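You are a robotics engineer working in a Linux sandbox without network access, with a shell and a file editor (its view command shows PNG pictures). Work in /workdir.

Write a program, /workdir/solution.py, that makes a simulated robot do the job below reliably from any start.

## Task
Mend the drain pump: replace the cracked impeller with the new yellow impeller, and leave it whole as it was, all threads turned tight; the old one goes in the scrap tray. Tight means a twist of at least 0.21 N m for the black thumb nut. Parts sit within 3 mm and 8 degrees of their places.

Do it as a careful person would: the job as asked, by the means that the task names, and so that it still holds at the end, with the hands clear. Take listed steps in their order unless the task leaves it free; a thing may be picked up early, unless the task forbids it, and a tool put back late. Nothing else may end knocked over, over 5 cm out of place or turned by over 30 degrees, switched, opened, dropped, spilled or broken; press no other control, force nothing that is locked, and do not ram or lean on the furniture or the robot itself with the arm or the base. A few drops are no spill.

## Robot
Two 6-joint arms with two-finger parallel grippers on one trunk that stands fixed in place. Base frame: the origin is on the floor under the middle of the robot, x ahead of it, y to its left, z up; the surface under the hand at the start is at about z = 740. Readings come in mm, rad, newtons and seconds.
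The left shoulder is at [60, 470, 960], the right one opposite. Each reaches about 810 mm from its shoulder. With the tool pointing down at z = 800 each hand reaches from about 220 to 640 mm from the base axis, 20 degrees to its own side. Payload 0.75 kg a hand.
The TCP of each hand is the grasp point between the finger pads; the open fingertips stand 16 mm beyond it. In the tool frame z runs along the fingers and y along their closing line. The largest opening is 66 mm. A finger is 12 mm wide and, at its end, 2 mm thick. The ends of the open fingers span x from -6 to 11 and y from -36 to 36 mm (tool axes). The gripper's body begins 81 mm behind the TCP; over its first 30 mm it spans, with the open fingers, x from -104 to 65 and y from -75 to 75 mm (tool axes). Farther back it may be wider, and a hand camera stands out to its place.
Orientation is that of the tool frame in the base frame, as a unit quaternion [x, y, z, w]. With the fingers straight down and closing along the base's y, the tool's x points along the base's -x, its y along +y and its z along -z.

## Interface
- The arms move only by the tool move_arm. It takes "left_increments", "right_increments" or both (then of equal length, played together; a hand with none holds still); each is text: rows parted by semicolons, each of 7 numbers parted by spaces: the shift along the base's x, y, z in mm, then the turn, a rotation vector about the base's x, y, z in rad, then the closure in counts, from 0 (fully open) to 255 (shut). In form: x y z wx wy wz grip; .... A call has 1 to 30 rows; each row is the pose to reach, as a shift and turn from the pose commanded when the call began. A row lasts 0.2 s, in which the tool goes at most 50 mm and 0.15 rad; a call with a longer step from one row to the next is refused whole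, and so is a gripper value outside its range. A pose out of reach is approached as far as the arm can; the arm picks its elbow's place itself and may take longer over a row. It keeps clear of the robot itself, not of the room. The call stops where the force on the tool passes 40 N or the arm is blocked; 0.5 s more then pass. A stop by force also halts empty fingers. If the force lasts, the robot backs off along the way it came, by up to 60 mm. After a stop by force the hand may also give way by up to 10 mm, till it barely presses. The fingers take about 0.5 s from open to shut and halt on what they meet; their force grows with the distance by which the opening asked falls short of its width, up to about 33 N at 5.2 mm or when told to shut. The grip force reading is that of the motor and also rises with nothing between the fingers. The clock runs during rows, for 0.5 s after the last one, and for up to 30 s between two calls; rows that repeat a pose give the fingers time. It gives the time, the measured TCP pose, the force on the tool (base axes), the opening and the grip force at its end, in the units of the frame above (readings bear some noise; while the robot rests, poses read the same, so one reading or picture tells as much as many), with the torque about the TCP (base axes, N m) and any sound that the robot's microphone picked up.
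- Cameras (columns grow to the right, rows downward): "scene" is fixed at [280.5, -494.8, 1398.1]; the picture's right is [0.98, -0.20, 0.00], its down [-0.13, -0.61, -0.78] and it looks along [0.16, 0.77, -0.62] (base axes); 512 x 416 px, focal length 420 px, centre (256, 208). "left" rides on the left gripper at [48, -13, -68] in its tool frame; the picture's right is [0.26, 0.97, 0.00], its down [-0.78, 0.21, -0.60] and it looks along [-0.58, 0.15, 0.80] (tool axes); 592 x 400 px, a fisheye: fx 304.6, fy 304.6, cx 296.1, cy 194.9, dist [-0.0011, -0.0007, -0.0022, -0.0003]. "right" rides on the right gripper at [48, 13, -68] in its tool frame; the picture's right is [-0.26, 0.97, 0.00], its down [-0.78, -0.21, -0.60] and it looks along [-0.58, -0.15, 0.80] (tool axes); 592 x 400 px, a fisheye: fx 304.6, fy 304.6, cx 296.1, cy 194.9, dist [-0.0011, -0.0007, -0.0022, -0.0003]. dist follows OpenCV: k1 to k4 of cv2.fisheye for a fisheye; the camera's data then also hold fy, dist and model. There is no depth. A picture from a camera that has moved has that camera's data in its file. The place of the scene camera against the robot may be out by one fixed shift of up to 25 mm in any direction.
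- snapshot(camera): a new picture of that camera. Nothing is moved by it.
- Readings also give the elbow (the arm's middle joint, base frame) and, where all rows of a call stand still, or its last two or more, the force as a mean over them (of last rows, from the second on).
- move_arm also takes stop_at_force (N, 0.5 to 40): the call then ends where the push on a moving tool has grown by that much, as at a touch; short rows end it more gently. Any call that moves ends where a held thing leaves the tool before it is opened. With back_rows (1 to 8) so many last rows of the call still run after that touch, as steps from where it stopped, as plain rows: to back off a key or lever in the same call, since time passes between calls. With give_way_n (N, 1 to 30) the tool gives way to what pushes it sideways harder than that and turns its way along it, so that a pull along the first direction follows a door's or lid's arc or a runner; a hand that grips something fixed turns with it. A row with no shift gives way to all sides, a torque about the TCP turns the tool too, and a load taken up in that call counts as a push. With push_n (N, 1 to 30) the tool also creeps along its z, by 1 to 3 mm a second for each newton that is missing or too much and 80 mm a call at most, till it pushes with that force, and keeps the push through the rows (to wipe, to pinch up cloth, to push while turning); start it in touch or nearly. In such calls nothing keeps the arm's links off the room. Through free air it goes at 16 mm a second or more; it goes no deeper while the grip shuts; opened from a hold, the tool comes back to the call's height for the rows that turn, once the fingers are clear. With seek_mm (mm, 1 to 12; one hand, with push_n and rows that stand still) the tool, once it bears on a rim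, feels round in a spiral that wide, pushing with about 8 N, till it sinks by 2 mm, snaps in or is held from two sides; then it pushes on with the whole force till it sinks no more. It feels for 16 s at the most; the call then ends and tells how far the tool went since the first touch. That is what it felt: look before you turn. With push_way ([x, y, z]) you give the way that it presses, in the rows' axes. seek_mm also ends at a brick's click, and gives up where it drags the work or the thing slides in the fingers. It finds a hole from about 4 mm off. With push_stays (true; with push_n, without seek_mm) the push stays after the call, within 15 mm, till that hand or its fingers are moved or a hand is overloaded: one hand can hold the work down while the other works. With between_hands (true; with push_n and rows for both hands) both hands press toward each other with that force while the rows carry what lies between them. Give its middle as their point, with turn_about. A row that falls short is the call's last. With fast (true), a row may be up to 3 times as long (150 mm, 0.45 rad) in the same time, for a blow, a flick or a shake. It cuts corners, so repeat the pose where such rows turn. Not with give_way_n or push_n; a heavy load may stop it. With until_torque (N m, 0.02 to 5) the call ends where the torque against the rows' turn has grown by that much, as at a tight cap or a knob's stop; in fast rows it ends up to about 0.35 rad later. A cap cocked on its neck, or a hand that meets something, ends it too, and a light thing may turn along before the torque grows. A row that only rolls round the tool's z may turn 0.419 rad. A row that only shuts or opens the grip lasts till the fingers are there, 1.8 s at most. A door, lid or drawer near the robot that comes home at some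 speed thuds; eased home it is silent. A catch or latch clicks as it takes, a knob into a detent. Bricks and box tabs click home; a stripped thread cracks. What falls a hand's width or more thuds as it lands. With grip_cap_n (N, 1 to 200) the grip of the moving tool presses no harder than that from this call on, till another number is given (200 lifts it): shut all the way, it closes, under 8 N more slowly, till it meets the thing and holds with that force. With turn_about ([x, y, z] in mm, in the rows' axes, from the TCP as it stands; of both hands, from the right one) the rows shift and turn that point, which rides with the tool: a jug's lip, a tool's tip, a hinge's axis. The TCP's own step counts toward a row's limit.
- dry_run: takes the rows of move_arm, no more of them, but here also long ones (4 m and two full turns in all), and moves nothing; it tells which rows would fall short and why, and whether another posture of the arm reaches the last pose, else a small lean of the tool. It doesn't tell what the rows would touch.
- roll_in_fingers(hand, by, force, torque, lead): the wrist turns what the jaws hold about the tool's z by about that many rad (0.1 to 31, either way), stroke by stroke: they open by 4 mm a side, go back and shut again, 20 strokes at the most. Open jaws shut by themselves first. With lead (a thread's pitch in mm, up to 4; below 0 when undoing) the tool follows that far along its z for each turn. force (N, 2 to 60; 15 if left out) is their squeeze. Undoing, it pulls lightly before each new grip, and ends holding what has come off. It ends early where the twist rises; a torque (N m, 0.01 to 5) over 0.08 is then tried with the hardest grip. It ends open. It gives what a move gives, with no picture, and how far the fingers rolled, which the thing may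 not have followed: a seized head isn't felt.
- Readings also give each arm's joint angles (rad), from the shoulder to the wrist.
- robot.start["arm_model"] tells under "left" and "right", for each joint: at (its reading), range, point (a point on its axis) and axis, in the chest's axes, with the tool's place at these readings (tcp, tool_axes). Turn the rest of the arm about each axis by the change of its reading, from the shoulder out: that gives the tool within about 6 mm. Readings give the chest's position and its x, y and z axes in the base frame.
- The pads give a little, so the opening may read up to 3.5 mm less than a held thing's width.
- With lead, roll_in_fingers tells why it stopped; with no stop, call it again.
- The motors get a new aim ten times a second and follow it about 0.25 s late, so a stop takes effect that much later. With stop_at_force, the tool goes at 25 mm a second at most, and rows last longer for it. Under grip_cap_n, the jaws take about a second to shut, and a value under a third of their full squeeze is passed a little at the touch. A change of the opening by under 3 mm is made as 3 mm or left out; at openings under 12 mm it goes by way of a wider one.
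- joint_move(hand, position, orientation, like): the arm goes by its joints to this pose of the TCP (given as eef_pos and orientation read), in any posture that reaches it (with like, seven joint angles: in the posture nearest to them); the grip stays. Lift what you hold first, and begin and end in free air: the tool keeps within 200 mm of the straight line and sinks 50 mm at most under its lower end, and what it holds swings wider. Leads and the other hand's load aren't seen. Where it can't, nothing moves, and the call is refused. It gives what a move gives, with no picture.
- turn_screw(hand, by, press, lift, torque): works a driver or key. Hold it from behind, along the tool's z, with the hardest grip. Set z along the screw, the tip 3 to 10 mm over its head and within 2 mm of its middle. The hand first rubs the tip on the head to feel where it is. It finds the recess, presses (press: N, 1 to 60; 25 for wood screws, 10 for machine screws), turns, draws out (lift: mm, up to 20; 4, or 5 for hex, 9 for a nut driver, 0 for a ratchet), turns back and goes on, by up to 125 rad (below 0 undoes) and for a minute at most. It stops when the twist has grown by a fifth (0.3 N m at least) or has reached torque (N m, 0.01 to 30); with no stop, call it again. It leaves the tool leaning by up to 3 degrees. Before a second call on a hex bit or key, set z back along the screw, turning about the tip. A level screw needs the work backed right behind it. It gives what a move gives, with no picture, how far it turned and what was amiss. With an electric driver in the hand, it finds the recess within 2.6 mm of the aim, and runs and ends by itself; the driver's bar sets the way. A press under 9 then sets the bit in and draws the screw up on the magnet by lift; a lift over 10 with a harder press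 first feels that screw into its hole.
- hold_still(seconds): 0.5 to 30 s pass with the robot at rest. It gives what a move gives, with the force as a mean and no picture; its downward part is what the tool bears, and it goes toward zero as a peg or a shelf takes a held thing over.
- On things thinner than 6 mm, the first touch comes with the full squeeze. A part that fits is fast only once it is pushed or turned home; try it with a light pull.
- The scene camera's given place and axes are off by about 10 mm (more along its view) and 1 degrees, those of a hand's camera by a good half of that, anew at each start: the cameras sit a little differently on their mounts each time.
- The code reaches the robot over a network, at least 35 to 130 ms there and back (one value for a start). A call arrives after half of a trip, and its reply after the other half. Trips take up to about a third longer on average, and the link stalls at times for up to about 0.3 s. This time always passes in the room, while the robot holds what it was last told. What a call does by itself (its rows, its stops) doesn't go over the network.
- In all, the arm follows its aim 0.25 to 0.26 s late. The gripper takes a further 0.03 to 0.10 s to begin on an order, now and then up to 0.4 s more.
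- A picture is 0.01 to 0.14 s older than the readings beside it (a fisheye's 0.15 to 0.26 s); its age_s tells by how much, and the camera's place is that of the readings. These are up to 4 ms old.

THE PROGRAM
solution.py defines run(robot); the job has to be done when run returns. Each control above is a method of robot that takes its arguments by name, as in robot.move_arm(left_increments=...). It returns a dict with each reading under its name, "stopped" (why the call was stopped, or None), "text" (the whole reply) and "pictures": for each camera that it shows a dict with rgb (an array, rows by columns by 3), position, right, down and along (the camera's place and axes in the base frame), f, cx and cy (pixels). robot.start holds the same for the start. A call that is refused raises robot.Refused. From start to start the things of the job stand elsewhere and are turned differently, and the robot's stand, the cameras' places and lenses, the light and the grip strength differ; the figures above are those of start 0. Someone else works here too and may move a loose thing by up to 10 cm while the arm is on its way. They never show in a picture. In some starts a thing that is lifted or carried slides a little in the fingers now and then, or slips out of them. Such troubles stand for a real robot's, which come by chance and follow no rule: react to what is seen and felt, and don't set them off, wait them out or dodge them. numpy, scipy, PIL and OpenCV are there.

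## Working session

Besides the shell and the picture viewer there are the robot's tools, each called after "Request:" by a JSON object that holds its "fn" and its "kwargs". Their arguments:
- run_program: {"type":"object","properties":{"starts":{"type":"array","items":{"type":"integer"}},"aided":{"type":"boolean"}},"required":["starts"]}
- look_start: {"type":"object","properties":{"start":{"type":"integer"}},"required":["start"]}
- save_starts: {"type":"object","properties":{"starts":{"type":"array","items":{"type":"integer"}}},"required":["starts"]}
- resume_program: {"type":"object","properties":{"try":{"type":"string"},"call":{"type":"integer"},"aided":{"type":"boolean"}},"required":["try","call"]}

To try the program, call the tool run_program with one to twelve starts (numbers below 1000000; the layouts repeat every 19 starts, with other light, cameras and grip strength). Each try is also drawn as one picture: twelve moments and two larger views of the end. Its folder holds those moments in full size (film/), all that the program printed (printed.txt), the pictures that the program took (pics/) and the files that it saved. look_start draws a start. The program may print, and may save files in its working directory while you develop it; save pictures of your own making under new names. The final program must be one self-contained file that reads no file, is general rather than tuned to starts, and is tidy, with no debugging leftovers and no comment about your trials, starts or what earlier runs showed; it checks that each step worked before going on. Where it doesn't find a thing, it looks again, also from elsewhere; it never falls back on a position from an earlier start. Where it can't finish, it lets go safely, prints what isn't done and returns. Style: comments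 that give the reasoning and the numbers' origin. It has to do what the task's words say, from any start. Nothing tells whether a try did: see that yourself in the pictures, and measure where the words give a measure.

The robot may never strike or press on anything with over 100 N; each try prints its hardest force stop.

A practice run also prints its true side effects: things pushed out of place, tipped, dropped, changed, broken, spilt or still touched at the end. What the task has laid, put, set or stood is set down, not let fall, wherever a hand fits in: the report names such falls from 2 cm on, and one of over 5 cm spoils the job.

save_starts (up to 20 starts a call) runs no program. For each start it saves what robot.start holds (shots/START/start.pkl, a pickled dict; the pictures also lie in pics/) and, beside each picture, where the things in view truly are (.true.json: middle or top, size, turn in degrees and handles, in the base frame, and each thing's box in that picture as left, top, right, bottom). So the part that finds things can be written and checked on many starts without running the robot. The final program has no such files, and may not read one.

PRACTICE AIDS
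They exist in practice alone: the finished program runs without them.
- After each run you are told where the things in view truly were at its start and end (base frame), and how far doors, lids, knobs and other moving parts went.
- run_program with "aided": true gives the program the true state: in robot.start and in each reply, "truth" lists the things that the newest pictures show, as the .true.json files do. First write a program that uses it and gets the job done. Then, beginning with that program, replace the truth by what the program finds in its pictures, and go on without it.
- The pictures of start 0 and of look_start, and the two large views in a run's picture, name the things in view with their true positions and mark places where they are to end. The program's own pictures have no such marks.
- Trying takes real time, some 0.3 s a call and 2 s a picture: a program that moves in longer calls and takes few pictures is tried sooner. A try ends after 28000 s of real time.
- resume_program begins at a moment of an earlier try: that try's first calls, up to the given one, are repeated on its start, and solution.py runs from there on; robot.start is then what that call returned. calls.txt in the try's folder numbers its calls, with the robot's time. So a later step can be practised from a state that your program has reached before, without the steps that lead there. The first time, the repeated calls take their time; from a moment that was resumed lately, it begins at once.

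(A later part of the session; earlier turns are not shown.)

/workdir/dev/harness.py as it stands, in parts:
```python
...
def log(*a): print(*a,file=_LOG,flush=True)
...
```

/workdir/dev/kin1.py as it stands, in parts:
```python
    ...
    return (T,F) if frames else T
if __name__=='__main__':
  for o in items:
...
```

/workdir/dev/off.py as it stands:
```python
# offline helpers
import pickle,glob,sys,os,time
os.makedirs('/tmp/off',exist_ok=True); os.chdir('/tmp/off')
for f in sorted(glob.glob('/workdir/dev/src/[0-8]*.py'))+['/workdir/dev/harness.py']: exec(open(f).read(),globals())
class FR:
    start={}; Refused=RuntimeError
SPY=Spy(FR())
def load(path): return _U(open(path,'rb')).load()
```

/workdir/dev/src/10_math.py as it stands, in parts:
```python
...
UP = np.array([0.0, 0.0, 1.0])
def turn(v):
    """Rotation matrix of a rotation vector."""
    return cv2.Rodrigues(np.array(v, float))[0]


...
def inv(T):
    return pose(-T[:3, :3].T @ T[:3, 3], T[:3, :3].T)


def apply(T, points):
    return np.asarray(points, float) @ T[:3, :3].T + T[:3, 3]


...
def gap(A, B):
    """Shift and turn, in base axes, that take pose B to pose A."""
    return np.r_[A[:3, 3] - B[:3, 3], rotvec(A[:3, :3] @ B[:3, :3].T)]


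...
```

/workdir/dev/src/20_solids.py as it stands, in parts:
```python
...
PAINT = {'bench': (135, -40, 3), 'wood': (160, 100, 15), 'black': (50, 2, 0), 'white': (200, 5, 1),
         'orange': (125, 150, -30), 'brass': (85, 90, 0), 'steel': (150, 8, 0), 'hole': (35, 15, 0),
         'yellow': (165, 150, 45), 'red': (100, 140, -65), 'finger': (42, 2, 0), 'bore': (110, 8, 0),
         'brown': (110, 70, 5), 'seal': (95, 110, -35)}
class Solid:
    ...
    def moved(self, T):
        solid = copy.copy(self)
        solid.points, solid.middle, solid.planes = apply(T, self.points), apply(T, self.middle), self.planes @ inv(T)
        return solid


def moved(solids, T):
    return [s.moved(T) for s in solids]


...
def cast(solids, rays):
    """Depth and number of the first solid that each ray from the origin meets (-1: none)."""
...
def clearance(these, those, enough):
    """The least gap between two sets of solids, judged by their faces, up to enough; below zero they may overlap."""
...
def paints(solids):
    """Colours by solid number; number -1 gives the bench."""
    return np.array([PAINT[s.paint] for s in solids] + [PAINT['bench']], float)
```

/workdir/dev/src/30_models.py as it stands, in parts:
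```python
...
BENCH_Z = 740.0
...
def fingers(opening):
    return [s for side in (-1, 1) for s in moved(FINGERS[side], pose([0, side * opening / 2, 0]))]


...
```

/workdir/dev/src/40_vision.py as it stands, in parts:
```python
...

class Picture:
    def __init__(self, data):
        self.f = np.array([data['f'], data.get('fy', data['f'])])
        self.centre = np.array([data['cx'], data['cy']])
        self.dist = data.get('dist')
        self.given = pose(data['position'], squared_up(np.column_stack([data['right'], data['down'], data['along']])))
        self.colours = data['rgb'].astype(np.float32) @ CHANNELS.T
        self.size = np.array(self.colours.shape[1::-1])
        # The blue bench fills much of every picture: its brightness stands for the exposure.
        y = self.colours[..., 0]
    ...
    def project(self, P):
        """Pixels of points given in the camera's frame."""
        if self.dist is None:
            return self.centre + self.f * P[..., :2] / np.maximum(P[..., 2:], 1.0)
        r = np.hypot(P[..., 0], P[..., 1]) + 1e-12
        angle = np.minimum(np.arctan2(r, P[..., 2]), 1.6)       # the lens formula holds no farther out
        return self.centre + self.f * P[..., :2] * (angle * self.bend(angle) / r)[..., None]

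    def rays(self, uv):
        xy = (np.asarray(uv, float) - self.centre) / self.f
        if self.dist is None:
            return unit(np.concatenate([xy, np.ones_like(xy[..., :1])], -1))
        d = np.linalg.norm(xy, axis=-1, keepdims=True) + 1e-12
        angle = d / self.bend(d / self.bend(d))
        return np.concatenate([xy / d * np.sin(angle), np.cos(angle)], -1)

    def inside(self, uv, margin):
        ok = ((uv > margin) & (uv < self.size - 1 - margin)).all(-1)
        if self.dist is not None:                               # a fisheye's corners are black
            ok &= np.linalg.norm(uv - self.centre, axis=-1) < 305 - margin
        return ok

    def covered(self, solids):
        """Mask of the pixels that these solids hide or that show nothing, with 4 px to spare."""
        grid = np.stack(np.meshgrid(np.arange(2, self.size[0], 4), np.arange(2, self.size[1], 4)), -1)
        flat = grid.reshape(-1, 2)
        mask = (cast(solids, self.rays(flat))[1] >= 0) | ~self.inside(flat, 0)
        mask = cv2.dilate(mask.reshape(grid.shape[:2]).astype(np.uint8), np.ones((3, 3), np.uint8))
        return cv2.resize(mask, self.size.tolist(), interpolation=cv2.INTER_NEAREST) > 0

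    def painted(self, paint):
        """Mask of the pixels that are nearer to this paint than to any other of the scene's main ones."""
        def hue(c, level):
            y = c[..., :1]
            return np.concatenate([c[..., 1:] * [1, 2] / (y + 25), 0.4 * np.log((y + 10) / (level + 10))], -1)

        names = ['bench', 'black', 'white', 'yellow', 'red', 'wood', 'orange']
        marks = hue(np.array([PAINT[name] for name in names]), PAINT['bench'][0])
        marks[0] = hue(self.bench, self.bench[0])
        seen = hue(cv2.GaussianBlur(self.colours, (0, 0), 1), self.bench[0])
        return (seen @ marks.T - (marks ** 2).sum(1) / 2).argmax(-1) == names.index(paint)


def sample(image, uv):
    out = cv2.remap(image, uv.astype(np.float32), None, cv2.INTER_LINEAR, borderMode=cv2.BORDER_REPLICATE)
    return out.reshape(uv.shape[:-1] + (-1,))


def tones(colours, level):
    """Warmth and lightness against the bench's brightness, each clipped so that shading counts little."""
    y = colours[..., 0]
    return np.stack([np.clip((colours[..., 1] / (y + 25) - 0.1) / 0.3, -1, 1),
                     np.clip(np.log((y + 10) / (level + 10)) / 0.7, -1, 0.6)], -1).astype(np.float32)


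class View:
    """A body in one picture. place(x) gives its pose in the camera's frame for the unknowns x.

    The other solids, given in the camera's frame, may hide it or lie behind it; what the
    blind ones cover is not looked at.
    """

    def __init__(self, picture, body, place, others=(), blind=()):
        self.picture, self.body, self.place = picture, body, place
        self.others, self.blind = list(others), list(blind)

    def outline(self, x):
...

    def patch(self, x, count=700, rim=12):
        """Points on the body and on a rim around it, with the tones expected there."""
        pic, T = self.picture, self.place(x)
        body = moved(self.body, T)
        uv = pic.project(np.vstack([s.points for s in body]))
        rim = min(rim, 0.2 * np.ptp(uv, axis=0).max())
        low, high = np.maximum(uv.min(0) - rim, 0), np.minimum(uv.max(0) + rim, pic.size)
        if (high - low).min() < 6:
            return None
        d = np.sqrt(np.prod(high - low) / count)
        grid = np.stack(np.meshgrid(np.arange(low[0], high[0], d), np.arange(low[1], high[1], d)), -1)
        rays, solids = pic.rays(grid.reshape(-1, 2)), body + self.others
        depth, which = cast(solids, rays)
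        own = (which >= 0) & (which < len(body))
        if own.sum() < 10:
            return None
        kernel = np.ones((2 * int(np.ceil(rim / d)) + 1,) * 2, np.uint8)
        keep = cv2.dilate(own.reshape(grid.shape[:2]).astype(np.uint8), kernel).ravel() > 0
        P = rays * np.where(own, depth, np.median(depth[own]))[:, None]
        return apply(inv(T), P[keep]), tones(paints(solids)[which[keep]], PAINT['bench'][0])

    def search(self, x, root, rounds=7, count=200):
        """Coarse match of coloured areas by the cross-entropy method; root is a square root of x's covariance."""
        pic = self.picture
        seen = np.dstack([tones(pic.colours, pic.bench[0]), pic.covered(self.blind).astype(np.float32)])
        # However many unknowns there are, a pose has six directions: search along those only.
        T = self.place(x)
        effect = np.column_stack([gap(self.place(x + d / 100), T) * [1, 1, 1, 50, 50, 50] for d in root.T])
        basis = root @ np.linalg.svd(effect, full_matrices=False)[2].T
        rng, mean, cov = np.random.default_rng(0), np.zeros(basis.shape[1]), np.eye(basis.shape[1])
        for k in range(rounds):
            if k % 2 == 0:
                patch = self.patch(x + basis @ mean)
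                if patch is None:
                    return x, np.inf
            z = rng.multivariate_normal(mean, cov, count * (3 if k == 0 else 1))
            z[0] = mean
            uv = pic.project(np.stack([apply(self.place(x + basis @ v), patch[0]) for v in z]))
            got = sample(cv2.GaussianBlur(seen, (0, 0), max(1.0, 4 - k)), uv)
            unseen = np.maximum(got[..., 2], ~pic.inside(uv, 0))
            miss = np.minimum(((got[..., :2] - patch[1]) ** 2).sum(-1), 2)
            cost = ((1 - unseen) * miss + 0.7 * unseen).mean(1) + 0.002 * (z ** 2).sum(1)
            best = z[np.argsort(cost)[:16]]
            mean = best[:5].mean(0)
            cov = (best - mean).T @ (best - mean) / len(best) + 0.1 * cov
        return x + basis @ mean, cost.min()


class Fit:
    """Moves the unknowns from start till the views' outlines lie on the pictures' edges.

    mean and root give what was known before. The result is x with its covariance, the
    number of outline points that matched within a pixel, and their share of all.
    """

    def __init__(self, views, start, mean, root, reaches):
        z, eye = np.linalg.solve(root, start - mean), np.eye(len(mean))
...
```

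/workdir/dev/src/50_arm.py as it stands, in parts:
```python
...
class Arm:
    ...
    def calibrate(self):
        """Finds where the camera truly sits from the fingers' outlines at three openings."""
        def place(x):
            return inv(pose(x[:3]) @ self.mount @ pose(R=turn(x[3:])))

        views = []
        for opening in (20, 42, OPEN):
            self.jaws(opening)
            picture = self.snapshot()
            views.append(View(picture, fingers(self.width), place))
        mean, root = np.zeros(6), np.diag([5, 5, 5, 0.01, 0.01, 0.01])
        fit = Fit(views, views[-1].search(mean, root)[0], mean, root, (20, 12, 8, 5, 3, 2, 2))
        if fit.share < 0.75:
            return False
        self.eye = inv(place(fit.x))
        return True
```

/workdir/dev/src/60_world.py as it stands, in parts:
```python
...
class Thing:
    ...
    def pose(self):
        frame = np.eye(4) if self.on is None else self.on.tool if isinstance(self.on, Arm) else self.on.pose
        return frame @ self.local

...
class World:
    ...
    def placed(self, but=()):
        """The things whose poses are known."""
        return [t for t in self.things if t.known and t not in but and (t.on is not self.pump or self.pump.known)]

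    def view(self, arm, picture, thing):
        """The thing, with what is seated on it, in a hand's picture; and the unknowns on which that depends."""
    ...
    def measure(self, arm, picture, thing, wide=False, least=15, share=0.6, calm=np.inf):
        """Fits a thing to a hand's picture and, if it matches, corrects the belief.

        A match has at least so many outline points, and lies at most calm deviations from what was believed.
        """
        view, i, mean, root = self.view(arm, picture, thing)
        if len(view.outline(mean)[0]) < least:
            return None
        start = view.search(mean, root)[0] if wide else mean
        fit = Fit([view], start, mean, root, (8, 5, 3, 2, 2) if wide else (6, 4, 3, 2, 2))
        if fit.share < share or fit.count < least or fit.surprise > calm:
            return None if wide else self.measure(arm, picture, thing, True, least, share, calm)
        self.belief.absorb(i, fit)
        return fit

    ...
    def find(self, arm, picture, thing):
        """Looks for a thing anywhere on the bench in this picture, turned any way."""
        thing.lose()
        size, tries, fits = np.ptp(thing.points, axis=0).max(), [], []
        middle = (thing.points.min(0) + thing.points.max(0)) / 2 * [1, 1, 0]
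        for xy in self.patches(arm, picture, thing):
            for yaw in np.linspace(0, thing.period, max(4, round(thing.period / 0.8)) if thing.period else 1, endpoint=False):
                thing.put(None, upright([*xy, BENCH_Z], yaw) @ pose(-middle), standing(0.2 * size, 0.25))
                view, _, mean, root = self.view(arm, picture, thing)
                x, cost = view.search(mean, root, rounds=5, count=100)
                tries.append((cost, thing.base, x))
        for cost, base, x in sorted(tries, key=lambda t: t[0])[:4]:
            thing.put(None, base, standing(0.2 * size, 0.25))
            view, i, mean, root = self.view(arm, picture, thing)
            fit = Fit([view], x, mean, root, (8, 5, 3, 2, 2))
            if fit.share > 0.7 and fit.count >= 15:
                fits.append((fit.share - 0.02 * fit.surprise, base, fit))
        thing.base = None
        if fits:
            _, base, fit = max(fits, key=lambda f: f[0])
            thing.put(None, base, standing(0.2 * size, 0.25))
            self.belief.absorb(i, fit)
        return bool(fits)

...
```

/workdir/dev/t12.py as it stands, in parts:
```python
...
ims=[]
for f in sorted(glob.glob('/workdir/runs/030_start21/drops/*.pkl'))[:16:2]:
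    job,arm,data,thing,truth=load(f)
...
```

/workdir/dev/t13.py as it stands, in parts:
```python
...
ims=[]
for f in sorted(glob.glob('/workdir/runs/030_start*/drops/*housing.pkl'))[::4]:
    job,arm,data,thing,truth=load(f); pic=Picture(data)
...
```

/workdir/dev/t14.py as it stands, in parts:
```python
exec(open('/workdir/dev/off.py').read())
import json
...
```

View /tmp/m.png

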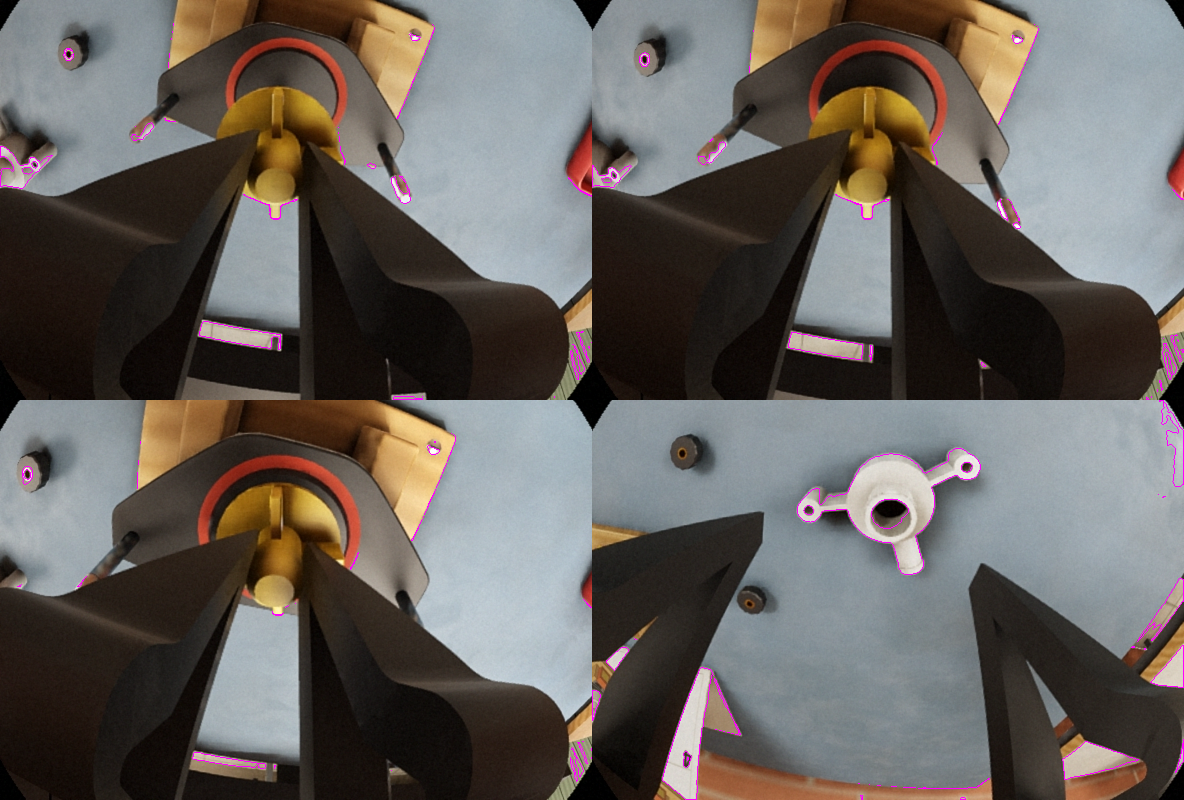

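```bash
cd /workdir/dev; cp -r src /tmp/src_v1; python3 - <<'EOF'
p='src/40_vision.py'; s=open(p).read()
def rep(a,b,new,incl=False):
    global s
    i=s.index(a); j=s.index(b,i)+(len(b) if incl else 0); s=s[:i]+new+s[j:]
rep("    def covered(self, solids):","    def painted(",'''    def covered(self, solids, counted=lambda solid: True):
        """Mask of the pixels that show one of the counted solids, or nothing at all, with 4 px to spare."""
        grid = np.stack(np.meshgrid(np.arange(2, self.size[0], 4), np.arange(2, self.size[1], 4)), -1)
        flat = grid.reshape(-1, 2)
        mask = np.array([*map(counted, solids), False])[cast(solids, self.rays(flat))[1]] | ~self.inside(flat, 0)
        mask = cv2.dilate(mask.reshape(grid.shape[:2]).astype(np.uint8), np.ones((3, 3), np.uint8))
        return cv2.resize(mask, self.size.tolist(), interpolation=cv2.INTER_NEAREST) > 0

''')
rep("def tones(","class View:",'''def tones(colours, bench):
    """Warmth and lightness against the bench's colour, each clipped so that shading counts little."""
    y = colours[..., 0]
    warmth, blue = colours[..., 1] / (y + 25), max(0.08, -bench[1] / (bench[0] + 25))
    warmth = np.where(warmth < 0, warmth * 0.25 / blue, warmth)     # some cameras show the bench nearly grey
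    return np.stack([np.clip((warmth - 0.1) / 0.3, -1, 1),
                     np.clip(np.log((y + 10) / (bench[0] + 10)) / 0.7, -1, 0.6)], -1).astype(np.float32)


''')
s=s.replace("self.others, self.blind = list(others), list(blind)\n","self.others, self.blind, self.blurred = list(others), list(blind), []\n")
s=s.replace("tones(paints(solids)[which[keep]], PAINT['bench'][0])","tones(paints(solids)[which[keep]], PAINT['bench'])")
s=s.replace("def patch(self, x, count=700, rim=12):","def patch(self, x, count, rim=12):")
rep("    def search(self, x, root","class Fit:",'''    def mismatch(self, patch, trials, blur):
        """How badly a patch fits the picture, blurred by 1 to 4 px, for each trial of the unknowns."""
        pic = self.picture
        if patch is None:
            return np.full(len(trials), UNSEEN)
        if not self.blurred:
            seen = np.dstack([tones(pic.colours, pic.bench), pic.covered(self.blind).astype(np.float32)])
            self.blurred = [cv2.GaussianBlur(seen, (0, 0), k) for k in (1, 2, 3, 4)]
        uv = pic.project(np.stack([apply(self.place(x), patch[0]) for x in trials]))
        got = sample(self.blurred[blur - 1], uv)
        unseen = np.maximum(got[..., 2], ~pic.inside(uv, 0))
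        return ((1 - unseen) * np.minimum(((got[..., :2] - patch[1]) ** 2).sum(-1), 2) + UNSEEN * unseen).mean(1)


def search(views, x, root, rounds=7, count=200, points=700):
    """Coarse match of coloured areas by the cross-entropy method; root is a square root of x's covariance."""
    # However many unknowns there are, a pose has six directions: search along those only.
    place = views[0].place
    effect = np.column_stack([gap(place(x + d / 100), place(x)) * [1, 1, 1, 50, 50, 50] for d in root.T])
    basis = root @ np.linalg.svd(effect, full_matrices=False)[2].T
    rng, mean, cov = np.random.default_rng(0), np.zeros(basis.shape[1]), np.eye(basis.shape[1])
    for k in range(rounds):
        if k % 2 == 0:
            patches = [view.patch(x + basis @ mean, points) for view in views]
        z = rng.multivariate_normal(mean, cov, count * (3 if k == 0 else 1))
        z[0] = mean
        cost = np.mean([view.mismatch(patch, x + z @ basis.T, max(1, 4 - k)) for view, patch in zip(views, patches)], 0)
        cost += 0.002 * (z ** 2).sum(1)
        best = z[np.argsort(cost)[:16]]
        mean = best[:5].mean(0)
        cov = (best - mean).T @ (best - mean) / len(best) + 0.1 * cov
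    return x + basis @ mean, cost.min()


''')
s=s.replace("class Picture:\n","UNSEEN = 0.7                            # mismatch of a hidden point: between a right colour's and a wrong one's\n\n\nclass Picture:\n",1)
open(p,'w').write(s)
p='src/50_arm.py'; s=open(p).read()
s=s.replace("views[-1].search(mean, root)[0]","search(views[-1:], mean, root)[0]"); open(p,'w').write(s)
p='src/60_world.py'; s=open(p).read()
s=s.replace("view.search(mean, root)[0]","search([view], mean, root)[0]").replace("view.search(mean, root, rounds=5, count=100)","search([view], mean, root, rounds=5, count=100)"); open(p,'w').write(s)
EOF
cat > t15.py <<'EOF'
exec(open('/workdir/dev/off.py').read())
Fit.__init__=_Finit
FAMILY = {'hole': 'black', 'bore': 'black', 'steel': 'white', 'brass': 'wood', 'brown': 'wood', 'seal': 'red'}
Shot = namedtuple('Shot', 'picture to_camera others blind mask')
def shot(self, arm, picture, thing):
    to_camera = inv(arm.tool @ arm.eye)
    others = moved([s for t in self.placed(but=[thing]) for s in moved(t.solids, t.pose)], to_camera)
    blind, sheet = moved(fingers(arm.width + 2), inv(arm.eye)), moved(self.leaflet, to_camera)
    hidden = picture.covered(others + blind + sheet, lambda s: s in blind + sheet or FAMILY.get(s.paint, s.paint) == thing.paint)
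    return Shot(picture, to_camera, others + sheet, blind, picture.painted(thing.paint) & ~hidden)
def centre(shots, thing, guess):
    grid = np.mgrid[-60:61:4, -60:61:4, 5:150:4].reshape(31, 31*37, 3) if 0 else np.mgrid[-60:61:4, -60:61:4, 5:150:4].reshape(3, 31, -1).transpose(1, 2, 0) + [*guess[:2], BENCH_Z]
    size, votes = np.ptp(thing.points, axis=0).mean(), 0
    for s in shots:
        blur = 0.3 * size * s.picture.f[0] / np.linalg.norm(apply(s.to_camera, guess))
        votes = votes + np.sqrt(sample(cv2.GaussianBlur(s.mask.astype(np.float32), (0, 0), blur), s.picture.project(apply(s.to_camera, grid))))
    return grid.reshape(-1, 3)[votes.argmax()], votes.max() / len(shots)
def attitudes(period, n=48):
    for k in range(n):
        tilt, azimuth = np.arccos(1 - 2 * k / (n - 1)), 2.4 * k
        for spin in np.linspace(0, period, max(1, round(period / 0.55)), endpoint=False):
            yield turn(azimuth * UP) @ turn([0, tilt, 0]) @ turn(spin * UP)
def identify(self, shots, thing, guess, verbose=False):
    p, vote = centre(shots, thing, guess)
    middle = np.average([s.middle for s in thing.solids], 0, [ConvexHull(s.points).volume for s in thing.solids])
    def where(x): return pose(p + x[:3], turn(x[3:6]) @ R) @ pose(-middle)
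    views = [View(s.picture, thing.solids, lambda x, s=s, k=k: pose(x[6 + 3 * k:9 + 3 * k]) @ s.to_camera @ where(x), s.others, s.blind) for k, s in enumerate(shots)]
    size = np.ptp(thing.points, axis=0).mean()
    root = np.diag([0.1 * size] * 3 + [0.2] * 3 + [0.8] * 3 * len(shots)); zero = np.zeros(len(root))
    t0=time.time(); tries = []
    for R in attitudes(thing.period):
        x, cost = search(views, zero, root[:, :3], 1, 10, 200); tries.append((cost, R, x))
    t1=time.time(); better = []
    for _, R, x in sorted(tries, key=lambda t: t[0])[:14]:
        x, cost = search(views, x, root[:, :6], 6, 60, 400); better.append((cost, R, x))
    t2=time.time(); fits = []
    obstacles = self.obstacles(but=[thing])
    for cost, R, x in sorted(better, key=lambda t: t[0])[:6]:
        fit = Fit(views, x, x, root, (6, 4, 3, 2, 2)); T = where(fit.x)
        cost = np.mean([v.mismatch(v.patch(fit.x, 700), [fit.x], 1) for v in views])
        low = apply(T, thing.points)[:, 2].min() - BENCH_Z
        support = min(low, clearance(moved(thing.solids, T), obstacles, 20))
        fits.append((fit.share - cost - 0.02 * min(abs(support),10), fit.share, fit.count, cost, support, T))
    fits.sort(key=lambda f: -f[0])
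    return fits, vote, (t1-t0, t2-t1, time.time()-t2), p
if __name__=='__main__':
  k=int(sys.argv[1]); os.makedirs('/tmp/id',exist_ok=True)
  for run in sorted(glob.glob('/workdir/runs/030_start*'))[k::2]:
    fs=sorted(glob.glob(run+'/drops/*.pkl'))
    for i in range(0,len(fs),4):
        D=[load(f) for f in fs[i:i+4]]; thing=D[0][3]
        if len(sys.argv)>2 and sys.argv[2] not in thing.name+run: continue
        shots=[shot(j,a,Picture(d),t) for j,a,d,t,_ in D]; job=D[-1][0]; thing=D[-1][3]
        key=thing.name.split()[-1]; tt=[t for t in D[-1][4] if key in t['name'] and 'tilt' in t and ('yellow' in t['name'])==('yellow' in thing.name)]
        if key=='nut':
            tt=[t for t in tt if t['centre'][2]<850]
            if 'second' in thing.name: tt=[t for t in tt if np.linalg.norm(np.array(t['centre'])-first)>6]
            elif tt: first=np.array(tt[0]['centre'])
        if not tt or run[-2:] in('21','24') or tt[0]['centre'][2]<700: continue
        fits,vote,tm,p=identify(job,shots,thing,np.array(tt[0]['centre'])+[8,-8,0])
        f=fits[0]; c=apply(f[-1],(thing.points.min(0)+thing.points.max(0))/2)
        print(run[-2:],thing.name[:6],'vote %.2f'%vote,'sh %.2f n %3d cost %.2f sup %4.1f'%f[1:5],'tilt %3d/%3d'%(np.degrees(np.arccos(f[-1][2,2])),tt[0]['tilt']),'err',(c-tt[0]['centre']).round(),'t %d'%sum(tm),[round(np.degrees(np.arccos(g[-1][2,2]))) for g in fits[1:3]],flush=True)
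EOF
(OMP_NUM_THREADS=1 python3 t15.py 0 > /tmp/a.txt 2>&1 & OMP_NUM_THREADS=1 python3 t15.py 1 > /tmp/b.txt 2>&1; wait); cat /tmp/a.txt /tmp/b.txt
```

```text
20 first  vote 0.85 sh 1.00 n 118 cost 0.17 sup -0.7 tilt   2/  0 err [ 5. -8.  0.] t 2 [3, 3]
20 second vote 0.58 sh 0.97 n  38 cost 0.45 sup  0.7 tilt 167/180 err [-2. -4.  4.] t 2 [161, 177]
20 pump h vote 0.70 sh 0.99 n 401 cost 0.24 sup  1.1 tilt   0/  0 err [  4. -10.   1.] t 7 [0, 179]
20 cracke vote 0.58 sh 1.00 n  61 cost 0.32 sup -0.7 tilt 125/123 err [ 9. -7. -1.] t 2 [125, 127]
22 first  vote 0.83 sh 1.00 n 114 cost 0.17 sup -2.2 tilt   1/  0 err [ 1.  5. -2.] t 2 [3, 2]
22 second vote 0.86 sh 0.80 n  66 cost 0.42 sup -6.7 tilt  43/ 42 err [ 1.  5. -0.] t 2 [43, 41]
22 pump h vote 0.73 sh 0.99 n 351 cost 0.17 sup  0.8 tilt  18/ 18 err [-0.  6.  1.] t 7 [18, 18]
22 cracke vote 0.59 sh 0.62 n  56 cost 0.56 sup -12.3 tilt 120/  0 err [  7.   8. -12.] t 3 [35, 67]
22 yellow vote 0.81 sh 1.00 n 139 cost 0.39 sup  0.5 tilt 124/123 err [1. 3. 0.] t 3 [125, 125]
30 first  vote 0.69 sh 0.98 n  94 cost 0.45 sup  0.5 tilt   2/  0 err [ -8. -10.   1.] t 2 [4, 7]
30 second vote 0.85 sh 1.00 n 122 cost 0.16 sup -1.7 tilt   2/  0 err [-8. -8. -1.] t 2 [3, 5]
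30 pump h vote 0.45 sh 0.92 n 128 cost 0.48 sup  0.5 tilt 119/118 err [ -9. -13.   0.] t 7 [123, 127]
30 cracke vote 0.80 sh 0.99 n  96 cost 0.23 sup  0.3 tilt   0/  0 err [-11. -14.   1.] t 3 [2, 26]
33 first  vote 0.84 sh 1.00 n 117 cost 0.16 sup -0.7 tilt   1/  0 err [-9. -3. -0.] t 2 [3, 4]
33 second vote 0.88 sh 0.97 n  87 cost 0.16 sup -3.3 tilt  42/ 42 err [-11.  -2.  -3.] t 2 [41, 42]
33 pump h vote 0.52 sh 0.30 n  61 cost 0.32 sup -25.7 tilt  98/ 90 err [-22.   1. -19.] t 5 [138, 173]
33 cracke vote 0.85 sh 1.00 n 127 cost 0.18 sup  0.0 tilt   0/  0 err [-10.  -5.   1.] t 3 [0, 1]
33 yellow vote 0.83 sh 0.99 n 131 cost 0.22 sup  0.7 tilt   1/  0 err [-14.  -4.   1.] t 3 [1, 0]
37 first  vote 0.84 sh 1.00 n 118 cost 0.19 sup -1.3 tilt   2/  0 err [ -1. -12.  -0.] t 2 [2, 3]
37 second vote 0.42 sh 0.48 n  12 cost 0.71 sup  7.9 tilt 101/ 90 err [61. 15.  9.] t 1 [99, 104]
37 pump h vote 0.70 sh 1.00 n 389 cost 0.20 sup  1.1 tilt   0/  0 err [ -2. -10.   1.] t 7 [0, 179]
37 cracke vote 0.67 sh 0.98 n  95 cost 0.40 sup  0.9 tilt   0/  0 err [ -1. -15.   1.] t 3 [1, 22]
37 yellow vote 0.87 sh 1.00 n 138 cost 0.19 sup -0.1 tilt   1/  0 err [ -6. -10.   1.] t 3 [1, 2]
23 first  vote 0.82 sh 0.90 n  96 cost 0.36 sup  0.6 tilt   3/  0 err [-3. -7.  2.] t 2 [4, 7]
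23 second vote 0.83 sh 1.00 n 112 cost 0.18 sup -1.2 tilt   4/  0 err [-5. -5. -0.] t 2 [2, 3]
23 pump h vote 0.53 sh 1.00 n 189 cost 0.50 sup  0.5 tilt 133/133 err [-4. -4.  1.] t 5 [133, 143]
23 cracke vote 0.78 sh 1.00 n 111 cost 0.26 sup  0.3 tilt   0/  0 err [-5. -5.  1.] t 3 [1, 1]
23 yellow vote 0.87 sh 1.00 n 133 cost 0.20 sup  0.1 tilt   0/  0 err [-6. -7.  1.] t 3 [1, 2]
27 first  vote 0.83 sh 0.99 n 118 cost 0.18 sup -2.5 tilt   1/  0 err [-11.  -6.  -2.] t 2 [2, 5]
27 second vote 0.77 sh 0.60 n  57 cost 0.32 sup -1.9 tilt  60/ 90 err [-15.  -8.  -3.] t 2 [58, 13]
27 pump h vote 0.69 sh 0.98 n 312 cost 0.16 sup  1.8 tilt  89/ 90 err [-14.  -3.   3.] t 7 [89, 89]
27 cracke vote 0.85 sh 0.99 n 141 cost 0.28 sup  1.7 tilt 124/123 err [-16.  -5.   1.] t 3 [125, 125]
32 first  vote 0.84 sh 1.00 n 118 cost 0.17 sup -1.2 tilt   3/  0 err [ 0. -9. -0.] t 2 [3, 4]
32 pump h vote 0.66 sh 0.97 n 442 cost 0.24 sup -26.0 tilt  22/ 22 err [ -3. -11.   2.] t 7 [22, 158]
32 cracke vote 0.41 sh 0.84 n 104 cost 0.48 sup -0.1 tilt  48/ 47 err [ -5. -12.   1.] t 3 [47, 49]
32 yellow vote 0.45 sh 0.95 n  40 cost 0.46 sup  0.9 tilt   2/  0 err [-4. -9.  2.] t 3 [29, 31]
35 first  vote 0.83 sh 1.00 n 125 cost 0.17 sup -0.3 tilt   2/  0 err [ -4. -10.   1.] t 2 [4, 2]
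35 second vote 0.83 sh 1.00 n 128 cost 0.15 sup -0.7 tilt   1/  0 err [-7. -7. -0.] t 2 [3, 3]
35 pump h vote 0.69 sh 0.67 n 236 cost 0.40 sup -0.0 tilt  90/ 90 err [19. -7.  0.] t 6 [90, 90]
35 cracke vote 0.83 sh 1.00 n 148 cost 0.23 sup -0.1 tilt 123/123 err [ -8. -10.  -1.] t 3 [124, 124]
35 yellow vote 0.81 sh 1.00 n 122 cost 0.39 sup  0.5 tilt   0/  0 err [ -9. -11.   1.] t 3 [1, 1]
t6 first  vote 0.80 sh 0.99 n  67 cost 0.25 sup  0.1 tilt  89/ 90 err [ -9. -14.  -0.] t 2 [103, 102]
t6 second vote 0.83 sh 1.00 n 124 cost 0.23 sup -0.6 tilt   1/  0 err [-12. -11.   0.] t 2 [169, 143]
t6 pump h vote 0.54 sh 0.98 n 167 cost 0.51 sup  1.4 tilt   0/  0 err [ -6. -18.   2.] t 6 [0, 0]
t6 cracke vote 0.71 sh 0.57 n  57 cost 0.49 sup -4.9 tilt  35/123 err [-16. -10.   6.] t 3 [145, 148]
```

```bash
cd /workdir/dev; cat > t16.py <<'EOF'
__name__='x'; exec(open('/workdir/dev/t15.py').read())
rows=[]
for run,key in (('22','cracked'),('6','cracked'),('27','second'),('35','housing')):
    D=[load(f) for f in sorted(glob.glob(f'/workdir/runs/030_start{run}/drops/*{key}*.pkl'))]; row=[]
    t=[t for t in D[-1][4] if (key if key!='second' else 'nut') in t['name'] and 'tilt' in t and t['centre'][2]<850][-1]
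    for j,a,d,th,tr_ in D:
        s=shot(j,a,Picture(d),th); u,v=s.picture.project(apply(s.to_camera,np.array(t['centre']))).astype(int)
        im=d['rgb'][:,:,::-1].copy(); im=cv2.resize(im,None,fx=2,fy=2); m=cv2.resize(s.mask.astype(np.uint8),None,fx=2,fy=2)
        cs,_=cv2.findContours(m,cv2.RETR_LIST,cv2.CHAIN_APPROX_NONE); cv2.drawContours(im,cs,-1,(255,0,255),1)
        row.append(cv2.getRectSubPix(im,(260,180),(2.*u,2.*v)))
    rows.append(np.hstack(row))
cv2.imwrite('/tmp/m.png',np.vstack(rows))
EOF
python3 t16.py
```

```text
(no output)
```

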